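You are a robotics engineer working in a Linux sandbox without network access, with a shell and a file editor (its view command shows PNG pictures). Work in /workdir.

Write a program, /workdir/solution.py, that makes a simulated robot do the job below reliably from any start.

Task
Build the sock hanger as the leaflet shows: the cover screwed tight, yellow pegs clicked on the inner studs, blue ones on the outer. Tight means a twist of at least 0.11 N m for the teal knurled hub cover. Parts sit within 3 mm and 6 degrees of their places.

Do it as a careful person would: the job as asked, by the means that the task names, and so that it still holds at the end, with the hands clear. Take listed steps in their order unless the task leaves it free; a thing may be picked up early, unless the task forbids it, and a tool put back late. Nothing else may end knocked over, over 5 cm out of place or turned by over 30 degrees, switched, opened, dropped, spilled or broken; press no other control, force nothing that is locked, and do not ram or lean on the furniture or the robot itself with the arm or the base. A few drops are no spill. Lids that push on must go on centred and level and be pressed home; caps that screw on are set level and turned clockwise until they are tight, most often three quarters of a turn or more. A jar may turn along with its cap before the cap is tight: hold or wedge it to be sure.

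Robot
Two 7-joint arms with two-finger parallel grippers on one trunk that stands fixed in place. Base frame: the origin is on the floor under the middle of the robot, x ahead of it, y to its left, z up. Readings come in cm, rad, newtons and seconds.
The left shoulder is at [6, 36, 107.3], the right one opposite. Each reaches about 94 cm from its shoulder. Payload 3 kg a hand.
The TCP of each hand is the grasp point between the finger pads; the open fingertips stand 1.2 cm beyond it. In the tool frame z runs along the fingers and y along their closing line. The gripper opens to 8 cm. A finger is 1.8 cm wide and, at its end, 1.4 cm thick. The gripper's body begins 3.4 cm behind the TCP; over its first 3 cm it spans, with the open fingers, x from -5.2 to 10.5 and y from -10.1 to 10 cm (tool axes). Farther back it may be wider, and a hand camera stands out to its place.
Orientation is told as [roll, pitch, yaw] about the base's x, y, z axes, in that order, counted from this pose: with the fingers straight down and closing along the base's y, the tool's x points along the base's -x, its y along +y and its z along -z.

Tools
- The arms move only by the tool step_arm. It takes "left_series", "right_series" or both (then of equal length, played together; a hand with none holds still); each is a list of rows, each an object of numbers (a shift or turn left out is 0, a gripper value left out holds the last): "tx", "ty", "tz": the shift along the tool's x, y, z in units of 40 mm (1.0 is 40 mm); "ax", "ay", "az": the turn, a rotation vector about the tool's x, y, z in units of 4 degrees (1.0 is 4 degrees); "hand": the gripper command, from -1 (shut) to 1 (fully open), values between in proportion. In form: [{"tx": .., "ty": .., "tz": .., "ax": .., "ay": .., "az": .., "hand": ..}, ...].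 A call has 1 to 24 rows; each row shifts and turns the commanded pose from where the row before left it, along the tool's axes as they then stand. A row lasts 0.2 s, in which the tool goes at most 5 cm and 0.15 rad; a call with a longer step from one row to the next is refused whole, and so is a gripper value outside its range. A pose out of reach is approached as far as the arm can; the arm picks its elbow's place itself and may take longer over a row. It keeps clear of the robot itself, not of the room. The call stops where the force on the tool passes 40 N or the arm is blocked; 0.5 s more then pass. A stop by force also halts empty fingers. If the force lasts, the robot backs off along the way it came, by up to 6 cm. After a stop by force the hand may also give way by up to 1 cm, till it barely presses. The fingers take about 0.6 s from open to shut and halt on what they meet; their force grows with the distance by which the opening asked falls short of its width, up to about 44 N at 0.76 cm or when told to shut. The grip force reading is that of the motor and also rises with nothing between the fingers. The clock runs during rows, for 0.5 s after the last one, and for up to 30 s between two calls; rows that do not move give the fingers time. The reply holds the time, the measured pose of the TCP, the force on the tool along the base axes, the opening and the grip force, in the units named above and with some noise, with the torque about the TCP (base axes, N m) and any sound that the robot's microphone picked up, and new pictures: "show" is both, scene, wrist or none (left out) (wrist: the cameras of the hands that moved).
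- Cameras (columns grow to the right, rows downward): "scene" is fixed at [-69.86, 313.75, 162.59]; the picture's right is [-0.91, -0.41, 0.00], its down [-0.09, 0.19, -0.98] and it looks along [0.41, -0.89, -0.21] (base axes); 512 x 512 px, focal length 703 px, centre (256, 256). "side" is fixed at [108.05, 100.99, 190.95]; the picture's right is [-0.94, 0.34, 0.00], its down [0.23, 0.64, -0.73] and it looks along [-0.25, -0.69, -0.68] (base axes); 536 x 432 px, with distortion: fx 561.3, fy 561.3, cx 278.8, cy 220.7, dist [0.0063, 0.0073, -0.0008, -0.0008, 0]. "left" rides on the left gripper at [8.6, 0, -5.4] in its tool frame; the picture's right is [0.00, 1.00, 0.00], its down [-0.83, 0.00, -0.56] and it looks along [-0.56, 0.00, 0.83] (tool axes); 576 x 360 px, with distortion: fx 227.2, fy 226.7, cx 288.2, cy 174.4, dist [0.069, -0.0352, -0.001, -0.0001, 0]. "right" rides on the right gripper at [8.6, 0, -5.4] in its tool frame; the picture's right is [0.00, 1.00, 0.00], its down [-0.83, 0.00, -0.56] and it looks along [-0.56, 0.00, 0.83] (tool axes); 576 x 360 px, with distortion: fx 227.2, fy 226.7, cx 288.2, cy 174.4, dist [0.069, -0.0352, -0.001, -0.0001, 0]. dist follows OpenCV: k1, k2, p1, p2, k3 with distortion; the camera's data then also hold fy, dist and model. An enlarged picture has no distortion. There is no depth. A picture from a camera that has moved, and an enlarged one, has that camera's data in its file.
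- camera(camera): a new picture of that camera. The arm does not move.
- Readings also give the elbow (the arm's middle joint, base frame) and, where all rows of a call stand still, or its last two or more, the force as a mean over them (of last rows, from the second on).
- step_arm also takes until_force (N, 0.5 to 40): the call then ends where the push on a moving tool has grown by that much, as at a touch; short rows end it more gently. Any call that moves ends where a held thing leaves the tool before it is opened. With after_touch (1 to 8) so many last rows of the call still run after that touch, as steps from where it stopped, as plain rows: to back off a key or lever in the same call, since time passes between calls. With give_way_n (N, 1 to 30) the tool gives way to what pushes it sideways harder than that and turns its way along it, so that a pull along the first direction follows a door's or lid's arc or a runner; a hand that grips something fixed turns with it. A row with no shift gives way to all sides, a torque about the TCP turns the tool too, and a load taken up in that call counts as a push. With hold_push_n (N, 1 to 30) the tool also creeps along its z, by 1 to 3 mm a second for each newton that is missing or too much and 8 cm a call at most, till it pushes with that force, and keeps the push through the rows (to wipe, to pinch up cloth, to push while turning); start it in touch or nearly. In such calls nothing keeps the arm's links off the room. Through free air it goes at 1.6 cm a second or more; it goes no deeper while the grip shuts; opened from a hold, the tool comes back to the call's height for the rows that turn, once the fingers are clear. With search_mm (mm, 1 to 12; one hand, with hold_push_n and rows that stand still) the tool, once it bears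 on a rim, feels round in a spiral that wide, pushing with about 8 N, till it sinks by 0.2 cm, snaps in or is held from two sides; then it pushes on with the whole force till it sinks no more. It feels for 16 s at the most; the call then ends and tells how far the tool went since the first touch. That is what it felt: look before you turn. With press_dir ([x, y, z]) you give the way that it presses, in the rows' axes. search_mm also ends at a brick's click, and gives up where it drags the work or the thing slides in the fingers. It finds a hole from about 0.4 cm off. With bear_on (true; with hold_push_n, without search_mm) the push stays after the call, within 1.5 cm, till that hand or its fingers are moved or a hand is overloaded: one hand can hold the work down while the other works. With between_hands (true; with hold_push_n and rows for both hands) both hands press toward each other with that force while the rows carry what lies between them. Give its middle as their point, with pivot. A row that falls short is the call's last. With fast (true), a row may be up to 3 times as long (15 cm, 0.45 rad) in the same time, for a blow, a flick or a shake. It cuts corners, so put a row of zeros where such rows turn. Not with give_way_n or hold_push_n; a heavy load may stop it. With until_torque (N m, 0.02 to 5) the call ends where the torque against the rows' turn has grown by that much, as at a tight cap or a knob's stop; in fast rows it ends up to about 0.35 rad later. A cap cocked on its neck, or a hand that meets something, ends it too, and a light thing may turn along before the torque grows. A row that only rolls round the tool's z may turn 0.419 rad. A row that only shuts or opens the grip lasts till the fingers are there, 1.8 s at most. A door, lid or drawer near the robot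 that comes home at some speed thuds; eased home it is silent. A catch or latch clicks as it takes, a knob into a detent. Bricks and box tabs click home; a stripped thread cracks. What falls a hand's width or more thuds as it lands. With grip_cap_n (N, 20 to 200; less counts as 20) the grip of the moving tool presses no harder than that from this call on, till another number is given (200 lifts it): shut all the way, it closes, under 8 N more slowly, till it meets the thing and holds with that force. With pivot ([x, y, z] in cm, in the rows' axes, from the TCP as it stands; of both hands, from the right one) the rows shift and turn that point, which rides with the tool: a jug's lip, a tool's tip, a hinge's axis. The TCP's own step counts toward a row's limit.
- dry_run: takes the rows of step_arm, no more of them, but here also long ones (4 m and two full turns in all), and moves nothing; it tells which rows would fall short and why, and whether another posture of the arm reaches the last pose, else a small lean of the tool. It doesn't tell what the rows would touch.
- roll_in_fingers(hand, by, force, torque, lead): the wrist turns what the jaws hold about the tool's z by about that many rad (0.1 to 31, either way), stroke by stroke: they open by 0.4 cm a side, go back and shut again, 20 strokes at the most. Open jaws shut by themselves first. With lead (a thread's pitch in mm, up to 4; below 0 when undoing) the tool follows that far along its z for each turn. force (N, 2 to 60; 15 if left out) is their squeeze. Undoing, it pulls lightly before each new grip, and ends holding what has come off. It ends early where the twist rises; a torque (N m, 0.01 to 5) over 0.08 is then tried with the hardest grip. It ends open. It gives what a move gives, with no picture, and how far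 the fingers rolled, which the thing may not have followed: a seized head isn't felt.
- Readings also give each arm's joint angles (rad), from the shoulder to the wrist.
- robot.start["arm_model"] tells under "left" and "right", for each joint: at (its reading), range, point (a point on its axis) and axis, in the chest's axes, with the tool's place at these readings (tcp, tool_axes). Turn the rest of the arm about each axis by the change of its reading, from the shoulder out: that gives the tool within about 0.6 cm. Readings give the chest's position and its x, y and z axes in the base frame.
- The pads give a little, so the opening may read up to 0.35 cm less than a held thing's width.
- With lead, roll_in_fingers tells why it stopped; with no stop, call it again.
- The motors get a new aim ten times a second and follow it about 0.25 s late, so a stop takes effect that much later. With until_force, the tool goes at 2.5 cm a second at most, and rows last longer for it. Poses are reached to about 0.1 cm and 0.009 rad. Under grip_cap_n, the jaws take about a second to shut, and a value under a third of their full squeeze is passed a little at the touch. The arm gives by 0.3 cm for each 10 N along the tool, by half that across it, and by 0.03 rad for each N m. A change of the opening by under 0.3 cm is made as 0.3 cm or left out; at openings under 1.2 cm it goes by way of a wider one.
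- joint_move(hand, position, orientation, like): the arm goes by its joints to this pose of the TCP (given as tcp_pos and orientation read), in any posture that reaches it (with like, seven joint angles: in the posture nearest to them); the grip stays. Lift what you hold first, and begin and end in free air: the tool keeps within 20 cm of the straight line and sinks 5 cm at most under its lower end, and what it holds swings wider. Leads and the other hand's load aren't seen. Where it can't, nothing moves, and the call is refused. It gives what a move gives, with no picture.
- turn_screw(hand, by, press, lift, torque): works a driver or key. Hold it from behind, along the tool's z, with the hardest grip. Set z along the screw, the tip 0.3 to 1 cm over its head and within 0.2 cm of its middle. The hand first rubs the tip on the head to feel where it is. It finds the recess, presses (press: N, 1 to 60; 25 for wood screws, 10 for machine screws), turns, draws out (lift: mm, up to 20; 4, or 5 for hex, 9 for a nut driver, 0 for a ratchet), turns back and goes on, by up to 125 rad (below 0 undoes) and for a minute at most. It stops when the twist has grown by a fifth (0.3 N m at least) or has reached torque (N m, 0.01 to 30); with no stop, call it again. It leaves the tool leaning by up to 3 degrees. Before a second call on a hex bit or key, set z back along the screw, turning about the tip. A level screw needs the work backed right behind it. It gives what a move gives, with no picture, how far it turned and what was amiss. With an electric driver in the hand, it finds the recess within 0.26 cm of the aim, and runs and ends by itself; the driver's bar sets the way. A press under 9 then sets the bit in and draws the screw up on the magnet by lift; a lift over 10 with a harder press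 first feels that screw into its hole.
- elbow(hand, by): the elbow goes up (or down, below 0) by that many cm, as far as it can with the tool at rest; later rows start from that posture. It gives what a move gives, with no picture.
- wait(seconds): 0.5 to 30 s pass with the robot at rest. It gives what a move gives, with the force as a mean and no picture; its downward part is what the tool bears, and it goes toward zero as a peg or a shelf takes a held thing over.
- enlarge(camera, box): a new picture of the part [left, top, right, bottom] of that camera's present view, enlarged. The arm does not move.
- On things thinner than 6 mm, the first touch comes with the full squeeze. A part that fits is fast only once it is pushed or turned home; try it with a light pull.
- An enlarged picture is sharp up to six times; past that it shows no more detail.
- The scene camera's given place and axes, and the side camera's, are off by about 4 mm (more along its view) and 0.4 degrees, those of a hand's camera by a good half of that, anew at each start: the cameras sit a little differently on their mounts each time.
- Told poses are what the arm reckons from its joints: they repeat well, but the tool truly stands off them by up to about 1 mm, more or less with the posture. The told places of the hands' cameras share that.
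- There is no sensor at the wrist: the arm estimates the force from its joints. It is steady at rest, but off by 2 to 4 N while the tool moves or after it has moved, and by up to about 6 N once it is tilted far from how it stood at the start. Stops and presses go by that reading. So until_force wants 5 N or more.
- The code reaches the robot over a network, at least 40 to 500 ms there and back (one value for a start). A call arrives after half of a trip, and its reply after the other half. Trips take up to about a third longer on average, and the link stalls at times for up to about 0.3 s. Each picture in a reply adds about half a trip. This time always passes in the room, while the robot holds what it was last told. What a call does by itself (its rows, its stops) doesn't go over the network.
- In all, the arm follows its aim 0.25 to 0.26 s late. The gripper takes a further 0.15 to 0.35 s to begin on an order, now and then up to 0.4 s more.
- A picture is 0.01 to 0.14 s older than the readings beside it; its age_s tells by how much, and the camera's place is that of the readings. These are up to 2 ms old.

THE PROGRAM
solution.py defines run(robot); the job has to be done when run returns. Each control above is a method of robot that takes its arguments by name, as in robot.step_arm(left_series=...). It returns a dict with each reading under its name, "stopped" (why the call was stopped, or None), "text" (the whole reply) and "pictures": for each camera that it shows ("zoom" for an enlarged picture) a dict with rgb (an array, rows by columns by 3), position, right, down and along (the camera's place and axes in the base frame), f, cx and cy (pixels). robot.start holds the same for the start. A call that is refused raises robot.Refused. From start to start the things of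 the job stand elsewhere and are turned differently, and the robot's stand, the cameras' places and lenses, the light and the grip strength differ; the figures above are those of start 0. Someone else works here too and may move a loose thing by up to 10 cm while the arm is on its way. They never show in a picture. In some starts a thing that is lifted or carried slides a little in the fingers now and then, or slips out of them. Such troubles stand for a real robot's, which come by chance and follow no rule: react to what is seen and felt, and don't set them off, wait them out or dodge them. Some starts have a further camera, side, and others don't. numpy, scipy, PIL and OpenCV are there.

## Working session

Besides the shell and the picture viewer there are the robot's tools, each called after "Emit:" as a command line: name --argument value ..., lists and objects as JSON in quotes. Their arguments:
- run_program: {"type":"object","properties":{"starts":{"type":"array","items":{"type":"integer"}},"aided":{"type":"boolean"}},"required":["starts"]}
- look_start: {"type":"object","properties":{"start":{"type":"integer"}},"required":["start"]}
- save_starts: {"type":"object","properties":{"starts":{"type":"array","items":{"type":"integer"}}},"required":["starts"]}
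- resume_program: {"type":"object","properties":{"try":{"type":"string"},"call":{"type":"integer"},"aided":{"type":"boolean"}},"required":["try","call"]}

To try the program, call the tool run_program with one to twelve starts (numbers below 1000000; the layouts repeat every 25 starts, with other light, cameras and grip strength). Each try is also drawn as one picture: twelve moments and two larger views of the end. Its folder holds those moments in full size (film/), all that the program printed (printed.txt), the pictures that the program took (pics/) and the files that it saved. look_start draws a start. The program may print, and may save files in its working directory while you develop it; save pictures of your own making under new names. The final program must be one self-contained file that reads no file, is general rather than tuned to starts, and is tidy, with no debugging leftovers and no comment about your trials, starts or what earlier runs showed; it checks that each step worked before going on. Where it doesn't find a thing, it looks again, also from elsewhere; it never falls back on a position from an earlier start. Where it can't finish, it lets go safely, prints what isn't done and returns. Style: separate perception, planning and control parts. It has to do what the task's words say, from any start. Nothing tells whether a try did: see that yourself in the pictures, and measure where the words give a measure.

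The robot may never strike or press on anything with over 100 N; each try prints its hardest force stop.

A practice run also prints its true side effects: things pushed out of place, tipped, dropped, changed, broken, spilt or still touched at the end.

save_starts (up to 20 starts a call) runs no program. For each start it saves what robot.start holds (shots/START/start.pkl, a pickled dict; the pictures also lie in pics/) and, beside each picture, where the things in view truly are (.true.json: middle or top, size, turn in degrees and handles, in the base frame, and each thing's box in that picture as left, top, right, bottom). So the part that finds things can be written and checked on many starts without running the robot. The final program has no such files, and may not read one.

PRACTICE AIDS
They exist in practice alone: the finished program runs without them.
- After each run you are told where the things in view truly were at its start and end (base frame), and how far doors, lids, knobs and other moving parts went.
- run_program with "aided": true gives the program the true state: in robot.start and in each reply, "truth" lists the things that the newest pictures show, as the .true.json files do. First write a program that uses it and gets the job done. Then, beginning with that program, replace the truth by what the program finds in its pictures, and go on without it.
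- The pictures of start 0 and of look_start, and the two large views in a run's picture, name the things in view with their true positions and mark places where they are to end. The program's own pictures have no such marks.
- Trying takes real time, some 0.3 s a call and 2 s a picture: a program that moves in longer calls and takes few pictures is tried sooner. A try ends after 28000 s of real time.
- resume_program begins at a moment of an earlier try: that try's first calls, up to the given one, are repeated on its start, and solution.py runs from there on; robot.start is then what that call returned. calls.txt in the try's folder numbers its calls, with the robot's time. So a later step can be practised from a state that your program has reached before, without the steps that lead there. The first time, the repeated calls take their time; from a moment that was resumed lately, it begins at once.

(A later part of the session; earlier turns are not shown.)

```bash
cd /workdir && cat src/45_plan.py
```

```text
# ============================================================================
# Planning
# ============================================================================

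FINGERS_DOWN = np.diag([-1.0, 1.0, -1.0])
CAMERA_IN_TOOL = frame((8.6, 0, -5.4), np.array([[0, 1, 0], [-0.8267, 0, -0.5626], [-0.5626, 0, 0.8267]]).T)
ALL_ROUND = np.radians(np.arange(0, 360, 15))
LEANS, BOTH_WAYS, CROSSWISE = (0.0, 0.2, 0.4, 0.55, 0.7), (0.0, math.pi), (math.pi / 2, -math.pi / 2)
ARM_HOLD, KNOB_HOLD, PEG_HOLD = 3.3, 2.0, 4.7
SLANT_LIMIT = math.radians(38)
# Pegs are fitted at least this far from the table's edge, so that one that falls stays on the table.
INSET = 7.0
# Pushes for a part that cannot be gripped, the best first: how far, and the fingertips' height over its middle.
SHOVES = ((3.5, -0.15), (2.0, -0.15), (2.0, 0.3), (1.0, -0.15), (1.0, 0.3))


def tool_pose(position, yaw, lean=0.0):
    """Fingers down, the camera on the side opposite to `yaw`; a lean lifts the camera's side."""
    return frame(position, rotation((0, 0, yaw)) @ rotation((0, lean, 0)) @ FINGERS_DOWN)


def tool_angles(pose):
    """The yaw and the lean of a tool pose."""
    yaw = math.atan2(-pose[0, 1], pose[1, 1])
    return yaw, math.atan2(-heading(yaw) @ pose[:2, 2], -pose[2, 2])


def vantage(point, yaw, lean, distance):
    """The tool pose from which the camera looks straight at a point."""
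    camera = tool_pose((0, 0, 0), yaw, lean) @ CAMERA_IN_TOOL
    return tool_pose(point - apply(camera, (0, 0, distance)), yaw, lean)


class Reach:
    """Where one arm can put its tool."""

    def __init__(self, shoulder):
        self.shoulder = shoulder
        self.sign = math.copysign(1.0, shoulder[1])

    def bearing(self, position):
        return math.atan2(position[1] - self.shoulder[1], position[0] - self.shoulder[0])

    def middle_yaw(self, position):
        """The tool's yaw at which the last joint stands in the middle of its range."""
        return self.bearing(position) - 0.785 * self.sign

    def wrist_turn(self, pose):
        return wrap(tool_angles(pose)[0] - self.middle_yaw(pose[:3, 3]))

    def slack(self, pose):
        """How many cm are left before the arm is stretched."""
        flange = pose[:3, 3] - 20.7 * pose[:3, 2] - self.shoulder
        along = flange @ pose[:3, 2]
        return 71.9 - math.hypot(math.sqrt(max(flange @ flange - along ** 2, 0.0)) - 8.8, along)

    def strain(self, pose):
        """A cost that grows toward the arm's limits and is infinite beyond them."""
        slack, turn, (yaw, lean) = self.slack(pose), abs(self.wrist_turn(pose)), tool_angles(pose)
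        steepest = 1.4 if abs(wrap(yaw - self.bearing(pose[:3, 3]))) < 1.9 else 0.75
        if slack < 0.9 or turn > 2.72 or not -0.6 < lean < steepest or abs(pose[2, 1]) > 0.4:
            return math.inf
        return 0.4 * max(3.5 - slack, 0) + 6 * max(turn - 2.4, 0) ** 2

    def drawn_in(self, pose, slack=1.5):
        """The pose, moved toward the shoulder as far as it takes to reach it."""
        toward = self.shoulder[:2] - pose[:2, 3]
        for _ in range(200):
            if self.slack(pose) >= slack:
                break
            pose = shifted(pose, *(0.2 * toward / np.linalg.norm(toward)))
        return pose

    def path(self, start, goal, step):
        """Poses from start to goal, turning the wrist the way that its range allows."""
        (yaw0, lean0), (yaw1, lean1) = tool_angles(start), tool_angles(goal)
        swing = self.middle_yaw(goal[:3, 3]) - self.middle_yaw(start[:3, 3])
        turn = self.wrist_turn(goal) - self.wrist_turn(start) + swing
        rolls = [rotvec(tool_pose(p[:3, 3], *tool_angles(p))[:3, :3].T @ p[:3, :3]) for p in (start, goal)]
        shift = goal[:3, 3] - start[:3, 3]
        angle = math.hypot(turn, lean1 - lean0) + np.linalg.norm(rolls[1] - rolls[0])
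        count = max(1, math.ceil(np.linalg.norm(shift) / step), math.ceil(angle / min(0.14, 0.06 * step)))
        slack = min(self.slack(start), self.slack(goal), 1.8) - 0.3
        while True:
            poses = [self.drawn_in(tool_pose(start[:3, 3] + t * shift, yaw0 + t * turn, lean0 + t * (lean1 - lean0))
                                   @ frame(axes=rotation(rolls[0] + t * (rolls[1] - rolls[0]))), slack)
                     for t in np.arange(1, count + 1) / count]
            if all(gap(a, b)[0] < 4.9 for a, b in zip([start] + poses, poses)):
                return poses
            count += 2


class Terrain:
    """The heights of the table and of some things on it, each widened by a margin."""

    def __init__(self, bench, things, margin):
        pieces = []
        for thing in things:
            if thing.upright:
                solids = [apply(thing.pose, piece) for piece in thing.shape.pieces]
                pieces += [(points[:, 2].max(), points) for points in solids]
                continue
            for points in (apply(thing.pose, skin) for skin in thing.shape.skins):
                levels = np.linspace(points[:, 2].min(), points[:, 2].max(), 6)
                pieces += [(high, points[points[:, 2] >= low]) for low, high in zip(levels, levels[1:])]
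        heights = np.zeros(MAP_SIZE, np.float32)
        for top, points in sorted(pieces, key=lambda piece: piece[0]):
            map_paint(heights, hull_of(points), float(top - bench.table))
        self.table = bench.table
        self.heights = cv2.dilate(np.maximum(heights, bench.backdrop), map_disc(2 * margin + 0.1))

    def clearance(self, points):
        return float((points[:, 2] - self.table - map_value(self.heights, points)).min())

    def admits(self, tool, opening):
        """Whether the gripper has room at this pose."""
        return self.clearance(apply(tool, gripper_cloud(opening))) > 0.1

    def bare(self, points):
        return not map_value(self.heights, points).any()

    def elbow_room(self):
        """A map of the distance to the nearest thing."""
        return MAP_CELL * cv2.distanceTransform((self.heights == 0).astype(np.uint8), cv2.DIST_L2, 5)


class Grip:
    """A way to hold a part: the tool's pose in the part's frame, the jaws' opening before and their width on it.

    `release` is the pose in which the part is let go, seen from the one in which it comes to rest;
    `play` is how far the jaws' width may differ while they still hold the part.
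    """

    def __init__(self, pose, opening, width, cost=0.0, release=np.eye(4), play=0.3):
        self.pose, self.opening, self.width, self.cost = pose, opening, width, cost
        self.release, self.play = release, play

    def at_start(self, thing):
        return thing.squared @ self.pose

    def at_goal(self, goal):
        return goal @ self.release @ self.pose


def tip_height(lean):
    """How far the TCP stands above the lowest corner of the fingertips."""
    return FINGERTIP * math.cos(lean) + FINGER_HALF * abs(math.sin(lean))


def by_corner(point, yaw, lean, side):
    """The tool's pose that puts a corner of the fingertips at a point: the camera's side (1) or the other (-1)."""
    return tool_pose(point - apply(tool_pose((0, 0, 0), yaw, lean), (side * FINGER_HALF, 0, FINGERTIP)), yaw, lean)


def side_grip(along=ARM_HOLD, yaw=0.0, lean=0.0, cost=0.0):
    return Grip(tool_pose((along, 0, 0.55 + tip_height(lean)), yaw, lean), 2.4, 1.33, cost)


def stud_grip(yaw, lean):
    corner = np.append(0.45 * heading(yaw) + (STUDS["yellow"], 0), ARM_SIDE + 0.12)
    return Grip(by_corner(corner, yaw, lean, -1), 2.2, 0.5, 3 + 6 * lean)


def righting_grip(side):
    """The inner stud of an arm that lies on its side; let go nearly upright, the arm tips onto its foot."""
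    corner, edge = np.array([STUDS["yellow"], -0.15 * side, ARM_SIDE + 0.12]), frame((0, -0.68 * side, 0))
    release = edge @ roll_frame(0.45 * side) @ inverse(edge)
    return Grip(by_corner(corner, side * math.pi / 2, 1.42, -1), 2.2, 0.5, 2, release)


def raising_grip(yaw, lean):
    """The head of a lying peg, taken so that the tool stays over the table when the peg is stood up."""
    corner = np.append(-0.37 * heading(yaw), 5.05)
    return Grip(by_corner(corner, yaw, lean, 1), *((2.8, 1.6) if abs(math.sin(yaw)) > 0.5 else (2.5, 1.2)), 2 * lean)


def lying_grips(spine, quarter, place, yaws, opening, width, cost):
    """Grips from above on a long part that is rolled by so many quarter turns; `place` is seen from its middle."""
    for yaw, lean, lift in itertools.product(yaws, LEANS, (0.0, 0.25, 0.45)):
        tool = tool_pose((*place, tip_height(lean) - 0.35 + lift), yaw, lean)
        pose = spine @ roll_frame(quarter * math.pi / 2) @ tool
        yield Grip(pose, opening, width, cost + 5 * lean + 10 * lift, play=0.6)


def knob_grip(yaw, lean=0.0):
    return Grip(tool_pose((0, 0, KNOB_HOLD + 0.5 * abs(lean)), yaw, lean), 4.6, 3.08, 8 * abs(lean))


def post_grip(yaw, lean):
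    return Grip(tool_pose((0, 0, 1.75 + tip_height(lean)), yaw, lean), 2.6, 0.72, 8 * lean)


def other_arm_grips():
    """Grips on an arm that is only to be moved: anywhere by its sides, by a stud, or as it lies on its side."""
    for along, yaw, lean in itertools.product((ARM_MIDDLE, 3.3, 8.6, 1.0, 11.0), BOTH_WAYS, LEANS):
        yield side_grip(along, yaw, lean, abs(along - ARM_MIDDLE) / 4 + 5 * lean)
    for yaw, lean in itertools.product(ALL_ROUND, np.arange(0.1, 0.75, 0.07)):
        yield stud_grip(yaw, lean)
    for quarter, along in itertools.product((1, 3), (-2.3, 1.6, 3.6, -4.8)):
        yield from lying_grips(ARM_SPINE, quarter, (along, 0), BOTH_WAYS, 2.4, 1.25, abs(along) / 4)


def other_peg_grips():
    """Grips on a peg that is only to be moved: by its head, also off centre, or, as it lies, anywhere along it."""
    for yaw, lean, aside in itertools.product(BOTH_WAYS + CROSSWISE, LEANS, (0.0, 0.5, -0.5, 0.9, -0.9)):
        width, place = 1.14 if yaw in BOTH_WAYS else 1.6, np.append(aside * heading(yaw), PEG_HOLD + 0.4)
        yield Grip(tool_pose(place, yaw, lean), width + 1.0, width, 2 + 8 * lean + 4 * abs(aside))
    places = ((1.2, 1.6, 0), (2.3, 1.6, 1), (0.2, 1.6, 1.5), (-1.6, 1.95, 2), (-2.9, 1.6, 1))
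    for quarter, (along, width, cost) in itertools.product(range(4), places):
        width = 1.2 if quarter % 2 else width
        yield from lying_grips(PEG_SPINE, quarter, (along, 0), BOTH_WAYS, width + 1.2, width, cost)
    for quarter, across in itertools.product(range(4), (0, 0.45, -0.45)):
        yield from lying_grips(PEG_SPINE, quarter, (0, across), CROSSWISE, 7.8, PEG_TOP - 0.05, 2 + abs(across))


# The grips by which a part is fitted, set upright, or just carried.
PEG_GRIPS = [Grip(tool_pose((0, 0, PEG_HOLD), yaw, lean), 2.7, 1.65, 8 * abs(lean))
             for yaw in CROSSWISE for lean in np.arange(-0.3, 0.51, 0.05)]
PEG_GRIPS += [Grip(tool_pose((0, 0, PEG_HOLD), yaw), 2.3, 1.14, 2.0) for yaw in BOTH_WAYS]
RAISING_GRIPS = [raising_grip(yaw, lean) for yaw in BOTH_WAYS + CROSSWISE for lean in (1.2, 1.3)]
FIT_GRIPS = {"arm": [side_grip()], "cover": [knob_grip(yaw) for yaw in ALL_ROUND], **dict.fromkeys(STUDS, PEG_GRIPS)}
UPENDING_GRIPS = {"arm": [righting_grip(side) for side in (1, -1)], **dict.fromkeys(STUDS, RAISING_GRIPS)}
CARRY_GRIPS = {
    "hub": [post_grip(yaw, lean) for yaw in ALL_ROUND for lean in (0.0, 0.1, 0.2, 0.3, 0.4)],
    "cover": [knob_grip(yaw, lean) for yaw in ALL_ROUND for lean in (0.0, 0.15, 0.3, 0.45)],
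    "arm": [*UPENDING_GRIPS["arm"], *other_arm_grips()],
    **dict.fromkeys(STUDS, [*PEG_GRIPS, *RAISING_GRIPS, *other_peg_grips()]),
}
# The knob of the screwed-on cover, held so that the gripper's body lies between two spokes and
# the camera rides above the pegs.
HANGER_GRIPS = [Grip(tool_pose((0, 0, ARM_SIDE + 2.2), k * math.pi / 3, 0.13), 4.6, 3.08) for k in range(SPOKES)]
# The flat faces of an arm's outer peg; the gripper leans away from the hub.
STRAIGHTENING_GRIP = Grip(tool_pose((0, 0, 3.7), math.pi, -0.3), 4.2, 1.14)
# Grips on a fitted peg that lean so little that the gripper can turn above the other pegs.
TRUING_GRIPS = [grip for grip in PEG_GRIPS if abs(tool_angles(grip.pose)[1]) < 0.17]


class Transfer:
    """A plan: this hand takes that thing by this grip and brings it to the goal."""

    def __init__(self, cost, hand, thing, grip, goal, spoke):
        self.cost, self.hand, self.thing, self.grip, self.goal, self.spoke = cost, hand, thing, grip, goal, spoke


def approaches(hands, thing, grips, terrain):
    """The hands and grips that can take a thing from above, each with the tool's pose."""
    for hand, grip in itertools.product(hands, grips):
        tool = grip.at_start(thing)
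        if tool[2, 2] < -0.7 and hand.reach.strain(tool) < math.inf and terrain.admits(tool, grip.opening):
            yield hand, grip, tool


def plan_transfer(hands, thing, grips, goals, at_start, at_goal):
    """The cheapest way to bring a thing to one of the goals, given as (pose, cost, spoke); None if there is none."""
    options = []
    for hand, grip, start in approaches(hands, thing, grips, at_start):
        turn = hand.reach.wrist_turn(start)
        cost = grip.cost + hand.misgivings[grip] + hand.reach.strain(start)
        cost += 0.1 * abs(turn - hand.reach.wrist_turn(hand.pose))
        for goal, extra, spoke in goals:
            end = grip.at_goal(goal)
            total = cost + extra + hand.reach.strain(end)
            if total < math.inf:
                total += 0.15 * abs(hand.reach.wrist_turn(end) - turn)
                options.append(Transfer(total, hand, thing, grip, goal, spoke))
    for option in sorted(options, key=lambda option: option.cost):
        if at_goal.admits(option.grip.at_goal(option.goal), option.grip.opening):
            return option
    return None


def cheapest(plans):
    return min(filter(None, plans), key=lambda plan: plan.cost, default=None)


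def plan_fitting(bench, hand, thing):
    """How to bring a loose part to a vacant place of the hanger, or None."""
    if bench.astray(thing):
        return None
    goals = []
    around = Terrain(bench, bench.others(thing), 0.6)
    for spoke in bench.vacant(thing.kind):
        seat = bench.seat(thing.kind, spoke)
        if thing.kind == "cover":
            goals += [(seat @ flat_frame(0, 0, 0, yaw), 0.0, spoke) for yaw in ALL_ROUND[::3]]
        elif thing.kind == "arm" and around.bare(apply(seat, ARM.cloud)):
            goals.append((seat, 0.05 * thing.distance_to(bench.hub.middle), spoke))
        elif thing.kind in STUDS and bench.inset(seat) > INSET and around.bare(apply(seat, ring(0.8, 0))):
            goals += [(seat @ flat_frame(0, 0, 0, yaw), 0.0, spoke) for yaw in BOTH_WAYS]
    at_start = Terrain(bench, bench.things(thing), 0.2)
    at_goal = at_start if thing.kind in STUDS else around
    return plan_transfer([hand], thing, FIT_GRIPS[thing.kind], goals, at_start, at_goal)


def lies(thing):
    """The ways to put a thing down, each with the grips that are to take it next: upright, or else as it lies."""
    yield frame(-apply(inverse(thing.pose), thing.middle) * (1, 1, 0)), FIT_GRIPS[thing.kind]
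    if thing.kind in SPINES and thing.squared[2, 2] < 0.5:
        own = SPINES[thing.kind][0]
        spine = thing.squared @ own
        pose = roll_frame(math.atan2(spine[2, 1], spine[2, 2])) @ inverse(own)
        yield shifted(pose, z=-apply(pose, thing.shape.corners)[:, 2].min()), UPENDING_GRIPS[thing.kind]


def free_spots(bench, thing, lie, hand, grips):
    """Places, as goals, where a thing is out of the way and the hand can take it again by one of these grips."""
    around = Terrain(bench, bench.things(thing), 1.0)
    shunned = [(pose[:3, 3], STAR_RADIUS + 2.5) for pose in (bench.site, bench.hub.pose)]
    shunned += [(other.middle, 16.0) for other in bench.strays() + bench.hunches if other is not thing]
    centres, radii = np.array([centre[:2] for centre, _ in shunned]), np.array([radius for _, radius in shunned])
    places = [(0.1 * math.dist(place, thing.middle[:2]) + 0.5 * max(10 - depth_in(bench.top, place), 0), place)
              for place in grid(np.arange(56.0, 84.0, 3.0), np.arange(-54.0, 55.0, 3.0))]
    for cost, place in sorted(places, key=lambda item: item[0]):
        for yaw in ALL_ROUND[::24 if thing.kind == "cover" else 3]:
            there = Thing(thing.kind, flat_frame(*place, bench.table, yaw) @ lie)
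            points = footprint([there])
            if ((np.linalg.norm(points[:, None, :2] - centres, axis=2) > radii).all() and around.bare(points)
                    and min(depth_in(bench.top, point) for point in hull_of(points)) > 2.5
                    and any(hand.reach.strain(tool) < 0.3 for _, _, tool in approaches([hand], there, grips, around))):
                yield there.pose, cost, None


def plan_aside(bench, hands, fitter, thing, grips):
    """How to lay a loose thing where it is out of the way and the fitting hand can take it; None if there is no way."""
    terrain = Terrain(bench, bench.things(thing), 0.2)
    if any(approaches(hands, thing, grips, terrain)):
        for lie, next_grips in lies(thing):
            nearest = list(itertools.islice(free_spots(bench, thing, lie, fitter, next_grips), 200))
            plan = plan_transfer(hands, thing, grips, nearest, terrain, terrain)
            if plan:
                return plan
    return None


def hindrances(bench, hands, thing):
    """The fewest things that have to give way before a part can be taken; the hub stands for the whole hanger.

    If no grip will do at all, they are the loose things around it, so that it can be pushed elsewhere.
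    """
    movable = {other: Terrain(bench, [other], 0.2) for other in bench.loose
               if other is not thing and math.dist(other.middle, thing.middle) < 22}
    movable[bench.hub] = Terrain(bench, bench.hanger(), 0.2)
    fixed = Terrain(bench, filter(None, [bench.board]), 0.2)
    options = [[other for other, terrain in movable.items() if not terrain.admits(tool, grip.opening)]
               for _, grip, tool in approaches(hands, thing, CARRY_GRIPS[thing.kind], fixed)]
    around = sorted((other for other in bench.loose if 0 < math.dist(other.middle, thing.middle) < 11),
                    key=lambda other: math.dist(other.middle, thing.middle))
    return min(options, key=lambda option: len(option) + 1.5 * (bench.hub in option), default=around)


def plan_shove(bench, hands, thing):
    """How to push an arm or a peg toward free room, but not out of reach: (hand, start, end), or None."""
    full, rest = Terrain(bench, bench.things(), 0.2), Terrain(bench, bench.things(thing), 0.2)
    room, (own, half) = rest.elbow_room(), SPINES[thing.kind]
    points = apply(thing.pose @ own, grid((0, -0.85 * half, 0.85 * half), [0], [0]))

    def drawback(angle):
        return 0.5 * math.cos(angle) - min(map_value(room, thing.middle[:2] + 4 * heading(angle)), 5)

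    for (stroke, height), angle in itertools.product(SHOVES, sorted(ALL_ROUND, key=drawback)):
        way = np.append(heading(angle), 0)
        before, after = (max(hand.reach.slack(tool_pose(place, 0)) for hand in hands)
                         for place in (thing.middle, thing.middle + stroke * way))
        if (after < min(before, 2) or depth_in(bench.top, thing.middle + stroke * way) < 3
                or rest.clearance(footprint([thing]) + stroke * way) < -0.9):
            continue
        for point, lean, yaw, hand in itertools.product(points, LEANS, ALL_ROUND, hands):
            tools = [tool_pose(point + (tip_height(lean) + height) * UP + along * way, yaw, lean)
                     for along in np.linspace(-2.8, stroke - 1.6, 4)]
            if (all(hand.reach.strain(tool) < math.inf and rest.admits(tool, 0.0) for tool in tools)
                    and full.admits(tools[0], 0.0)):
                return hand, tools[0], tools[-1]
    return None


def site_cost(bench, left, right, pose, room):
    """How ill a pose of the hub suits the work that is left; `room` maps the distance to what must stay."""
    centre = pose[:3, 3]
    spare, inside = map_value(room, centre) - STAR_RADIUS, depth_in(bench.top, centre)
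    if spare < 0.7 or inside < 9:
        return math.inf
    knob = tool_pose(centre + (ARM_SIDE + KNOB_HOLD) * UP, right.middle_yaw(centre))
    cost = 2 * max(2.5 - spare, 0) + 0.5 * max(STAR_RADIUS - 1 - inside, 0) + 3 * right.strain(knob)
    cost += sum(left.strain(pose @ spoke_frame(k) @ FIT_GRIPS["arm"][0].pose) for k in bench.vacant("arm"))
    return cost


def standing_room(bench):
    """The distance to the things that are not to be moved out of the way."""
    return Terrain(bench, filter(None, [bench.board]), 0).elbow_room()


def hanger_points(bench, pose):
    """Points all over the hanger if its hub were at this pose."""
    return apply(pose @ inverse(bench.hub.pose), footprint(bench.hanger()))


def plan_site(bench, left, right):
    """The pose of the hub at which both hands can work on the hanger and it has room to turn, or None."""
    room = standing_room(bench)
    around = Terrain(bench, bench.others(), 1.0)
    now = bench.hub.pose
    sites = []
    for x, y in itertools.product(np.arange(60.0, 73.0), np.arange(-8.0, 20.0)):
        crowd = sum(np.clip(STAR_RADIUS + 1 - thing.distance_to((x, y)), 0, 12) * (0.04 if thing.kind == "arm" else 0.2)
                    for thing in bench.loose)
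        poses = [flat_frame(x, y, now[2, 3], yaw) for yaw in np.radians(np.arange(0, 60, 3))]
        costs = [site_cost(bench, left, right, pose, room) for pose in poses]
        if min(costs) < math.inf:
            sites.append((min(costs) + crowd + 0.02 * math.dist((x, y), now[:2, 3]), poses[int(np.argmin(costs))]))
    options = []
    for cost, site in sorted(sites, key=lambda site: site[0])[:30]:
        for k in range(SPOKES):
            pose = site @ flat_frame(0, 0, 0, k * math.pi / 3)
            points = hanger_points(bench, pose)
            overhang = max(-min(depth_in(bench.top, p) for p in hull_of(points)), 0)
            turn = abs(wrap(yaw_of(pose) - yaw_of(now)))
            options.append((cost + site_cost(bench, left, right, pose, room) + 0.3 * turn + 0.2 * overhang
                            + 3 * (not around.bare(points)), pose))
    cost, pose = min(options, key=lambda option: option[0], default=(math.inf, None))
    return pose if cost < math.inf else None


def obstacles(bench, goal):
    """The loose things that lie where the hanger is to go, or on its way if it has loose arms and must stay low."""
    now = bench.hub.pose
    turn, shift = wrap(yaw_of(goal) - yaw_of(now)), goal[:3, 3] - now[:3, 3]
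    shares = np.linspace(0, 1, 25) if bench.filled and bench.vacant("cover") else [1.0]
    poses = [shifted(now @ flat_frame(0, 0, 0, t * turn), *(t * shift)) for t in shares]
    points = np.vstack([hanger_points(bench, pose) for pose in poses])
    return [thing for thing in bench.loose if not Terrain(bench, [thing], 0.8).bare(points)]


def plan_carrying(bench, hands, goals):
    """How to bring the hub, with all that is on it, to one of the goals; None if there is no way."""
    terrain = Terrain(bench, bench.others(), 0.4)
    grips = CARRY_GRIPS["hub"] if bench.vacant("cover") else HANGER_GRIPS
    return plan_transfer(hands, bench.hub, grips, goals, terrain, terrain)


def plan_shelters(bench, thing):
    """Poses of the hub, as goals, at which the hanger leaves room to take a part."""
    room, now = Terrain(bench, bench.others(), 0).elbow_room(), bench.hub.pose
    return [(flat_frame(*place, now[2, 3], yaw_of(now)), 0.1 * math.dist(place, now[:2, 3]), None)
            for place in grid(np.arange(60.0, 77.0, 2.0), np.arange(-10.0, 42.0, 2.0))
            if map_value(room, place) > STAR_RADIUS + 1.3 and depth_in(bench.top, place) > 13
            and thing.distance_to(place) > STAR_RADIUS + 8]


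def turned_poses(bench):
    """Other poses of the hub on its site at which the hanger lies clear of everything else."""
    around, yaw = Terrain(bench, bench.others(), 0.6), yaw_of(bench.hub.pose)
    poses = [flat_frame(*bench.site[:2, 3], bench.table, yaw + angle) for angle in np.radians(np.arange(15, 350, 10))]
    return [pose for pose in poses if around.bare(hanger_points(bench, pose))]


def plan_turn(bench, hand, kind):
    """The pose to which to turn the hanger so that many vacant studs of a kind come within reach, or None."""
    def easy(seat):
        tools = [seat @ tool_pose((0, 0, PEG_HOLD), yaw) for yaw in CROSSWISE]
        return bench.inset(seat) > INSET + 1 and min(map(hand.reach.strain, tools)) < 0.3

    def merit(pose):
        counts = {colour: sum(easy(pose @ seat_frame(colour, k)) for k in bench.vacant(colour)) for colour in STUDS}
        return 10 * counts[kind] + sum(counts.values()) - 0.2 * gap(bench.hub.pose, pose)[1]

    for pose in sorted(turned_poses(bench), key=merit, reverse=True):
        turned = copy.copy(bench)
        turned.hub = Thing("hub", pose)
        plan = cheapest(plan_fitting(turned, hand, thing) for thing in bench.supply(kind))
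        if plan and hand.reach.strain(plan.grip.at_goal(plan.goal)) < 0.6 and bench.inset(plan.goal) > INSET + 1:
            return pose
    return None


def slant(hub, spoke):
    """By what angle a spoke points ahead or back; two hands have room beside each other only where this is small."""
    return abs(wrap(yaw_of(hub @ spoke_frame(spoke)) + math.pi / 2, math.pi))


def plan_sideways(bench, spokes):
    """Poses of the hub, as goals, at which as many of these spokes as possible point to the sides."""
    slants = [(pose, [slant(pose, spoke) for spoke in spokes]) for pose in turned_poses(bench)]
    return [(pose, 3 * np.minimum(angles, SLANT_LIMIT).sum(), None)
            for pose, angles in slants if min(angles) < SLANT_LIMIT - 0.1]


def plan_straightening(bench, hands, spoke):
    """How the hand on an arm's side brings the outer peg in line with the channel, or None."""
    peg, terrain = Thing("blue", bench.seat("blue", spoke)), Terrain(bench, bench.others(), 0.2)
    hand = max(hands, key=lambda hand: hand.reach.sign * peg.pose[1, 0])
    if slant(bench.hub.pose, spoke) > SLANT_LIMIT:
        return None
    goal = bench.hub.pose @ seat_frame("blue", spoke)
    return plan_transfer([hand], peg, [STRAIGHTENING_GRIP], [(goal, 0.0, spoke)], terrain, terrain)


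def plan_truing(bench, hands, peg, spoke):
    """How to take a fitted peg that leans or is turned on its stud and bring it in line with its arm, or None."""
    terrain = Terrain(bench, bench.others(), 0.2)
    return plan_transfer(hands, peg, TRUING_GRIPS, [(bench.seat(peg.kind, spoke), 0.0, spoke)], terrain, terrain)


def plan_view(bench, reach, pose, opening):
    """A pose for a picture, drawn in and raised as far as it has to be."""
    terrain = Terrain(bench, bench.things(), 1.2)
    pose = reach.drawn_in(pose)
    return reach.drawn_in(shifted(pose, z=max(0.5 - terrain.clearance(apply(pose, gripper_cloud(opening))), 0)))


def plan_route(reach, start, goal, points, terrain):
    """Waypoints up, across and down that keep the tool's points above the terrain."""
    straight = [start] + reach.path(start, goal, 1.2)
    level = max(pose[2, 3] + 0.9 - terrain.clearance(apply(pose, points)) for pose in straight)
    route = [shifted(pose, z=level - pose[2, 3]) for pose in (start, goal) if level > pose[2, 3] + 0.05]
    return route + [goal]
```

```bash
cd /workdir && cat dev/dbg.py && grep -n "MISAIM\|SNAP\|TWIST\|!!" runs/035_start741/log.txt | head -80
```

```text
# ---- dev logging ----
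import time as _time, traceback as _tb
np.set_printoptions(precision=2,suppress=True,linewidth=200)
def xyyaw(p): return np.array([*p[:3,3],np.degrees(yaw_of(p))])
def tw(p): return np.concatenate([p[:3,3],np.degrees(rotvec(p[:3,:3]))])
_KNOWN=('t:','left_','right_','chest','left joints','right joints')
def extra(r): return ' | '.join(l for l in r['text'].split('\n') if not l.startswith(_KNOWN+('stops so far',)))
_log=open('log.txt','w'); _print=print; _S={'n':0,'t':0,'rig':None}
def log(*a): _print(*a,file=_log,flush=True)
def print(*a): log('!!',_S['n'],_S['t'],*a)
_names={id(HUB):'hub',id(ARM):'arm',id(COVER):'cover',id(PEG):'peg',id(HUB_OUTLINE):'outline',id(BOARD):'board'}
def dump(view,items,tag='',blockers=()):
    sc=1.5
    im=cv2.resize(view.rgb[...,::-1],None,fx=sc,fy=sc,interpolation=cv2.INTER_CUBIC)
    for sh,pose in items:
        p=sh.trace(view,pose,blockers,spacing=5)[2]
        for u in view.project(apply(pose,p)):
            cv2.circle(im,tuple(((u+0.5)*sc*8-4).round().astype(int)),7,(0,0,255),-1,cv2.LINE_AA,3)
    cv2.imwrite('ov%04d_%s.jpg'%(_S['n'],tag),im)
_call=Rig.call
def _logged_call(self,name,**a):
    r=_call(self,name,**a); _S['n']+=1; _S['t']=r.get('t'); _S['rig']=self
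    if name not in ('camera','enlarge'):
        for h in self.hands:
            if f'{h.side}_series' in a or a.get('hand')==h.side:
                log(f"    {_S['n']} t={r['t']} {h.side[0]}{len(a.get(h.side+'_series',[]))} p={h.position} a={np.array(tool_angles(h.pose))} F={np.array(h.read('force'))} Mz={h.read('moment')[2]} w={h.width} j={np.array(h.read('joint angles')).round(1)}",extra(r))
    return r
Rig.call=_logged_call
_sfit=Sighting.fit
def _logged_fit(self,shape,pose,view,basis,blockers=()):
    f=_sfit(self,shape,pose,view,basis,blockers); held=self is HELD
    log(f"  FIT {_S['n']} {'held' if held else 'rest'} {_names[id(shape)]} s={f.support:.2f} n={f.count} at={xyyaw(f.pose)} d={tw(inverse(pose@basis)@f.pose@basis)}")
    if f.support<0.72 or (held and (shape is not PEG or gap(pose,f.pose)[0]>0.2)): dump(view,[(shape,f.pose)],_names[id(shape)],blockers)
    return f
Sighting.fit=_logged_fit
def _wrap(cls,name,after=None):
    f=getattr(cls,name)
    def g(self,*a,**k):
        log(f"> {name} {_S['n']} t={_S['t']}",*[x if isinstance(x,(str,int,float,tuple)) else getattr(x,'side',getattr(x,'kind','')) for x in a])
        r=f(self,*a,**k)
        if after: after(self,r,*a)
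        return r
    setattr(cls,name,g)
def desc(t):
    return f"{t.kind[0]}{np.array([*t.middle[:2],math.degrees(yaw_of(t.pose))]).round(1)}"+('' if t.upright else f"(z{t.middle[2]:.1f} up{t.pose[2,:3].round(2)})")
def _stock(self,r,*a):
    b=self.bench; log('  STOCK table',round(b.table,2),'hub',xyyaw(b.hub.pose),'board',b.board and xyyaw(b.board.pose),'edge',b.top[:,0].min().round(1),'backdrop',MAP_POINTS[b.backdrop>0][:,0].min() if b.backdrop.any() else None,'filled',len(b.filled))
    log('    loose',' '.join(map(desc,b.loose))); log('    hunches',' '.join(map(desc,b.hunches)))
_wrap(Handler,'take_stock',_stock)
_wrap(Handler,'calibrate',lambda s,r,h:log('  MOUNT',h.side,(h.mount*[1,1,1,100,100,100]).round(3).tolist(),'bias',h.bias,'hub',xyyaw(s.bench.hub.pose)))
_wrap(Handler,'take',lambda s,r,*a:log('  TOOK',r.thing.kind,r.hand.side,'spoke',r.spoke,'grip',np.array([*r.grip.pose[:3,3],*tool_angles(r.grip.pose),r.grip.width]),'tool',np.array(tool_angles(r.hand.pose)),'goal',xyyaw(r.goal),'up',r.goal[2,2].round(2),'cost',round(r.cost,2)) if r else log('  NOPLAN'))
for _n in ('set_aside','put_down','examine','unload','set_down','carry_hanger','shove'): _wrap(Handler,_n)
for _n in ('site_hub','fit_arm','fit_cover','tighten','straighten','fit_peg','set_upright','inspect','check_pegs','turn_sideways','recover','finish','fetch','make_room'): _wrap(Assembly,_n)
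_wrap(Assembly,'turn_cover')
_cs=Assembly.check_seat
def _logged_seat(self,thing,view):
    try: p=_cs(self,thing,view)
    except Mishap: dump(view,[(thing.shape,thing.pose)],'seat'); raise
    log(f"  SEAT {_S['n']} {thing.kind}",tw(inverse(thing.pose)@p)); return p
Assembly.check_seat=_logged_seat
_fp=fit_pose; _last=[]
def fit_pose(*a,**k):
    f=_fp(*a,**k); _last.append(f); del _last[:-8]; return f
_rc=Bench.read_cover
def _logged_cover(self,view):
    c=_rc(self,view); f=_last[-1]; log(f"  COVER {_S['n']} s={f.support:.2f}",f.pose[:3,3],'h',round(f.pose[2,3]-self.hub.pose[2,3],3))
    if f.support<0.65: dump(view,[(COVER,f.pose)],'cover')
    return c
Bench.read_cover=_logged_cover
_fh=find_hook
def find_hook(view,hub):
    r=_fh(view,hub); log('  HOOK',round(float(r[1]),2)); return r
_rh=Bench.read_hanger
def _logged_hanger(self,view):
    r=_rh(self,view); log(f"  HANGER {_S['n']} hub",xyyaw(self.hub.pose),'skews',np.degrees(self.skews).round(1),'s',np.array([f.support for f in _last[-6:]]))
    if not r or not _S.get('hanger'): _S['hanger']=1; dump(view,[(HUB_OUTLINE,self.hub.pose)]+placed(self.fitted()),'hanger')
    return r
Bench.read_hanger=_logged_hanger
_sf=Scan.fit
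def _logged_scan(self):
    f=_sf(self); t=Thing(self.hunch.kind,f.pose); log(f"  SCAN {_S['n']} s={f.support:.2f} n={f.count}",desc(self.hunch),'->',desc(t),'low',round(t.corners[:,2].min()-self.table,2))
    for k,v in enumerate(self.views): dump(v,[(t.shape,t.pose)],f'scan{k}',self.blockers)
    import pickle
    with open(f"scan{_S['n']:04d}.pkl",'wb') as o:
        pickle.dump(dict(hunch=(self.hunch.kind,self.hunch.pose),known=[(k.kind,k.pose) for k in self.known],table=self.table,n=_S['n'],
                         views=[dict(rgb=cv2.imencode('.png',v.rgb)[1].tobytes(),pose=v.pose.tolist(),f=float(v.focal[0]),c=(v.centre+0.5).tolist(),tool=v.tool.tolist()) for v in self.views]),o)
    return f
Scan.fit=_logged_scan
def _pack(v):
    return dict(rgb=cv2.imencode('.png',v.rgb)[1].tobytes(),pose=v.pose.tolist(),f=v.focal.tolist(),c=(v.centre+0.5).tolist(),dist=None if v.dist is None else v.dist.tolist(),tool=v.tool.tolist())
def _state(b):
    L=lambda ts:[(t.kind,t.pose.tolist()) for t in ts]
    return dict(table=b.table,hub=b.hub and b.hub.pose.tolist(),board=b.board and b.board.pose.tolist(),site=None if b.site is None else b.site.tolist(),loose=L(b.loose),hunches=L(b.hunches),filled=sorted(b.filled),skews=list(b.skews),doubts=[list(d) for d in b.doubts],
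                top=None if b.top is None else b.top.tolist(),backdrop=None if b.backdrop is None else cv2.imencode('.png',np.uint8(b.backdrop*8))[1].tobytes())
def _save(name,d):
    import pickle
    with open(f"{name}{_S['n']:04d}.pkl",'wb') as o: pickle.dump(d,o)
_read=Bench.read
def _logged_read(self,survey,untouched):
    _save('survey',dict(views=[_pack(v) for v in survey.views],bench=_state(self),untouched=untouched))
    r=_read(self,survey,untouched); log('  READ',len(survey.views),r); return r
Bench.read=_logged_read
_fetch=Assembly.fetch
def _logged_fetch(self,things):
    _save('bench',_state(self.bench)); return _fetch(self,things)
Assembly.fetch=_logged_fetch
_run=run
def run(robot):
    try: _run(robot)
    except Exception: log(_tb.format_exc()); raise
def truth_line(tr):
    hub=[t for t in tr if 'hanger hub' in t['name']]
    if not hub: return ''
    h=hub[0]; out=[]
    for t in tr:
        if 'arm' in t['name'] and 'hanger' in t['name'] and math.dist(t['centre'][:2],h['centre'][:2])<15:
            out.append((round((t['yaw']-h['yaw']-60)%360),(t['yaw']-h['yaw']+30)%60-30))
    return f"hub {h['centre']} {h['yaw']} arms "+' '.join(f'{a}:{b:+.1f}' for a,b in sorted(out))
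_call2=Rig.call
def _truth_call(self,name,**a):
    r=_call2(self,name,**a)
    if name in ('camera','enlarge') and r.get('truth'):
        import json
        with open('truth.jsonl','a') as f: f.write(json.dumps({'n':_S['n'],'truth':r['truth']})+'\n')
        s=truth_line(r['truth'])
        if s: log('  TRUTH',_S['n'],s)
    return r
Rig.call=_truth_call
183:!! 108 None Looking the table over again: the arm part is not where it was.
257:!! 153 None Looking the table over again: no arm part is to be seen.
285:!! 171 None Looking the table over again: no arm part is to be seen.
452:  MISAIM 292 0.22
459:  SNAP 298 True 1 -0.11
479:  MISAIM 308 0.34
491:  SNAP 319 False 0 2.23
496:  MISAIM 321 0.25
506:  SNAP 330 False 0 2.14
519:  SNAP 340 False 0 2.11
524:  MISAIM 342 0.2
535:  SNAP 352 False 0 2.12
548:  SNAP 362 True 1 -0.08
555:  TWIST 365 yellow 0 -8
574:  MISAIM 377 0.24
580:  SNAP 382 True 1 0.07
606:  SNAP 398 True 1 0.07
613:  TWIST 401 yellow 1 -8
638:  SNAP 419 True 1 -0.02
686:  SNAP 448 True 1 -0.12
706:  MISAIM 458 0.36
715:  SNAP 466 False 0 2.11
724:  SNAP 472 True 1 -0.03
753:  SNAP 491 True 1 -0.1
773:  MISAIM 501 0.33
782:  SNAP 509 False 0 2.13
787:  MISAIM 511 0.26
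793:  SNAP 516 True 1 -0.02
842:  SNAP 546 True 1 -0.05
867:  SNAP 561 True 1 -0.2
874:  TWIST 564 blue 2 -25
915:  MISAIM 589 0.36
928:  SNAP 601 False 0 2.18
939:  SNAP 609 True 1 -0.1
1469:!! 883 1713.0 The sock hanger is built.
```

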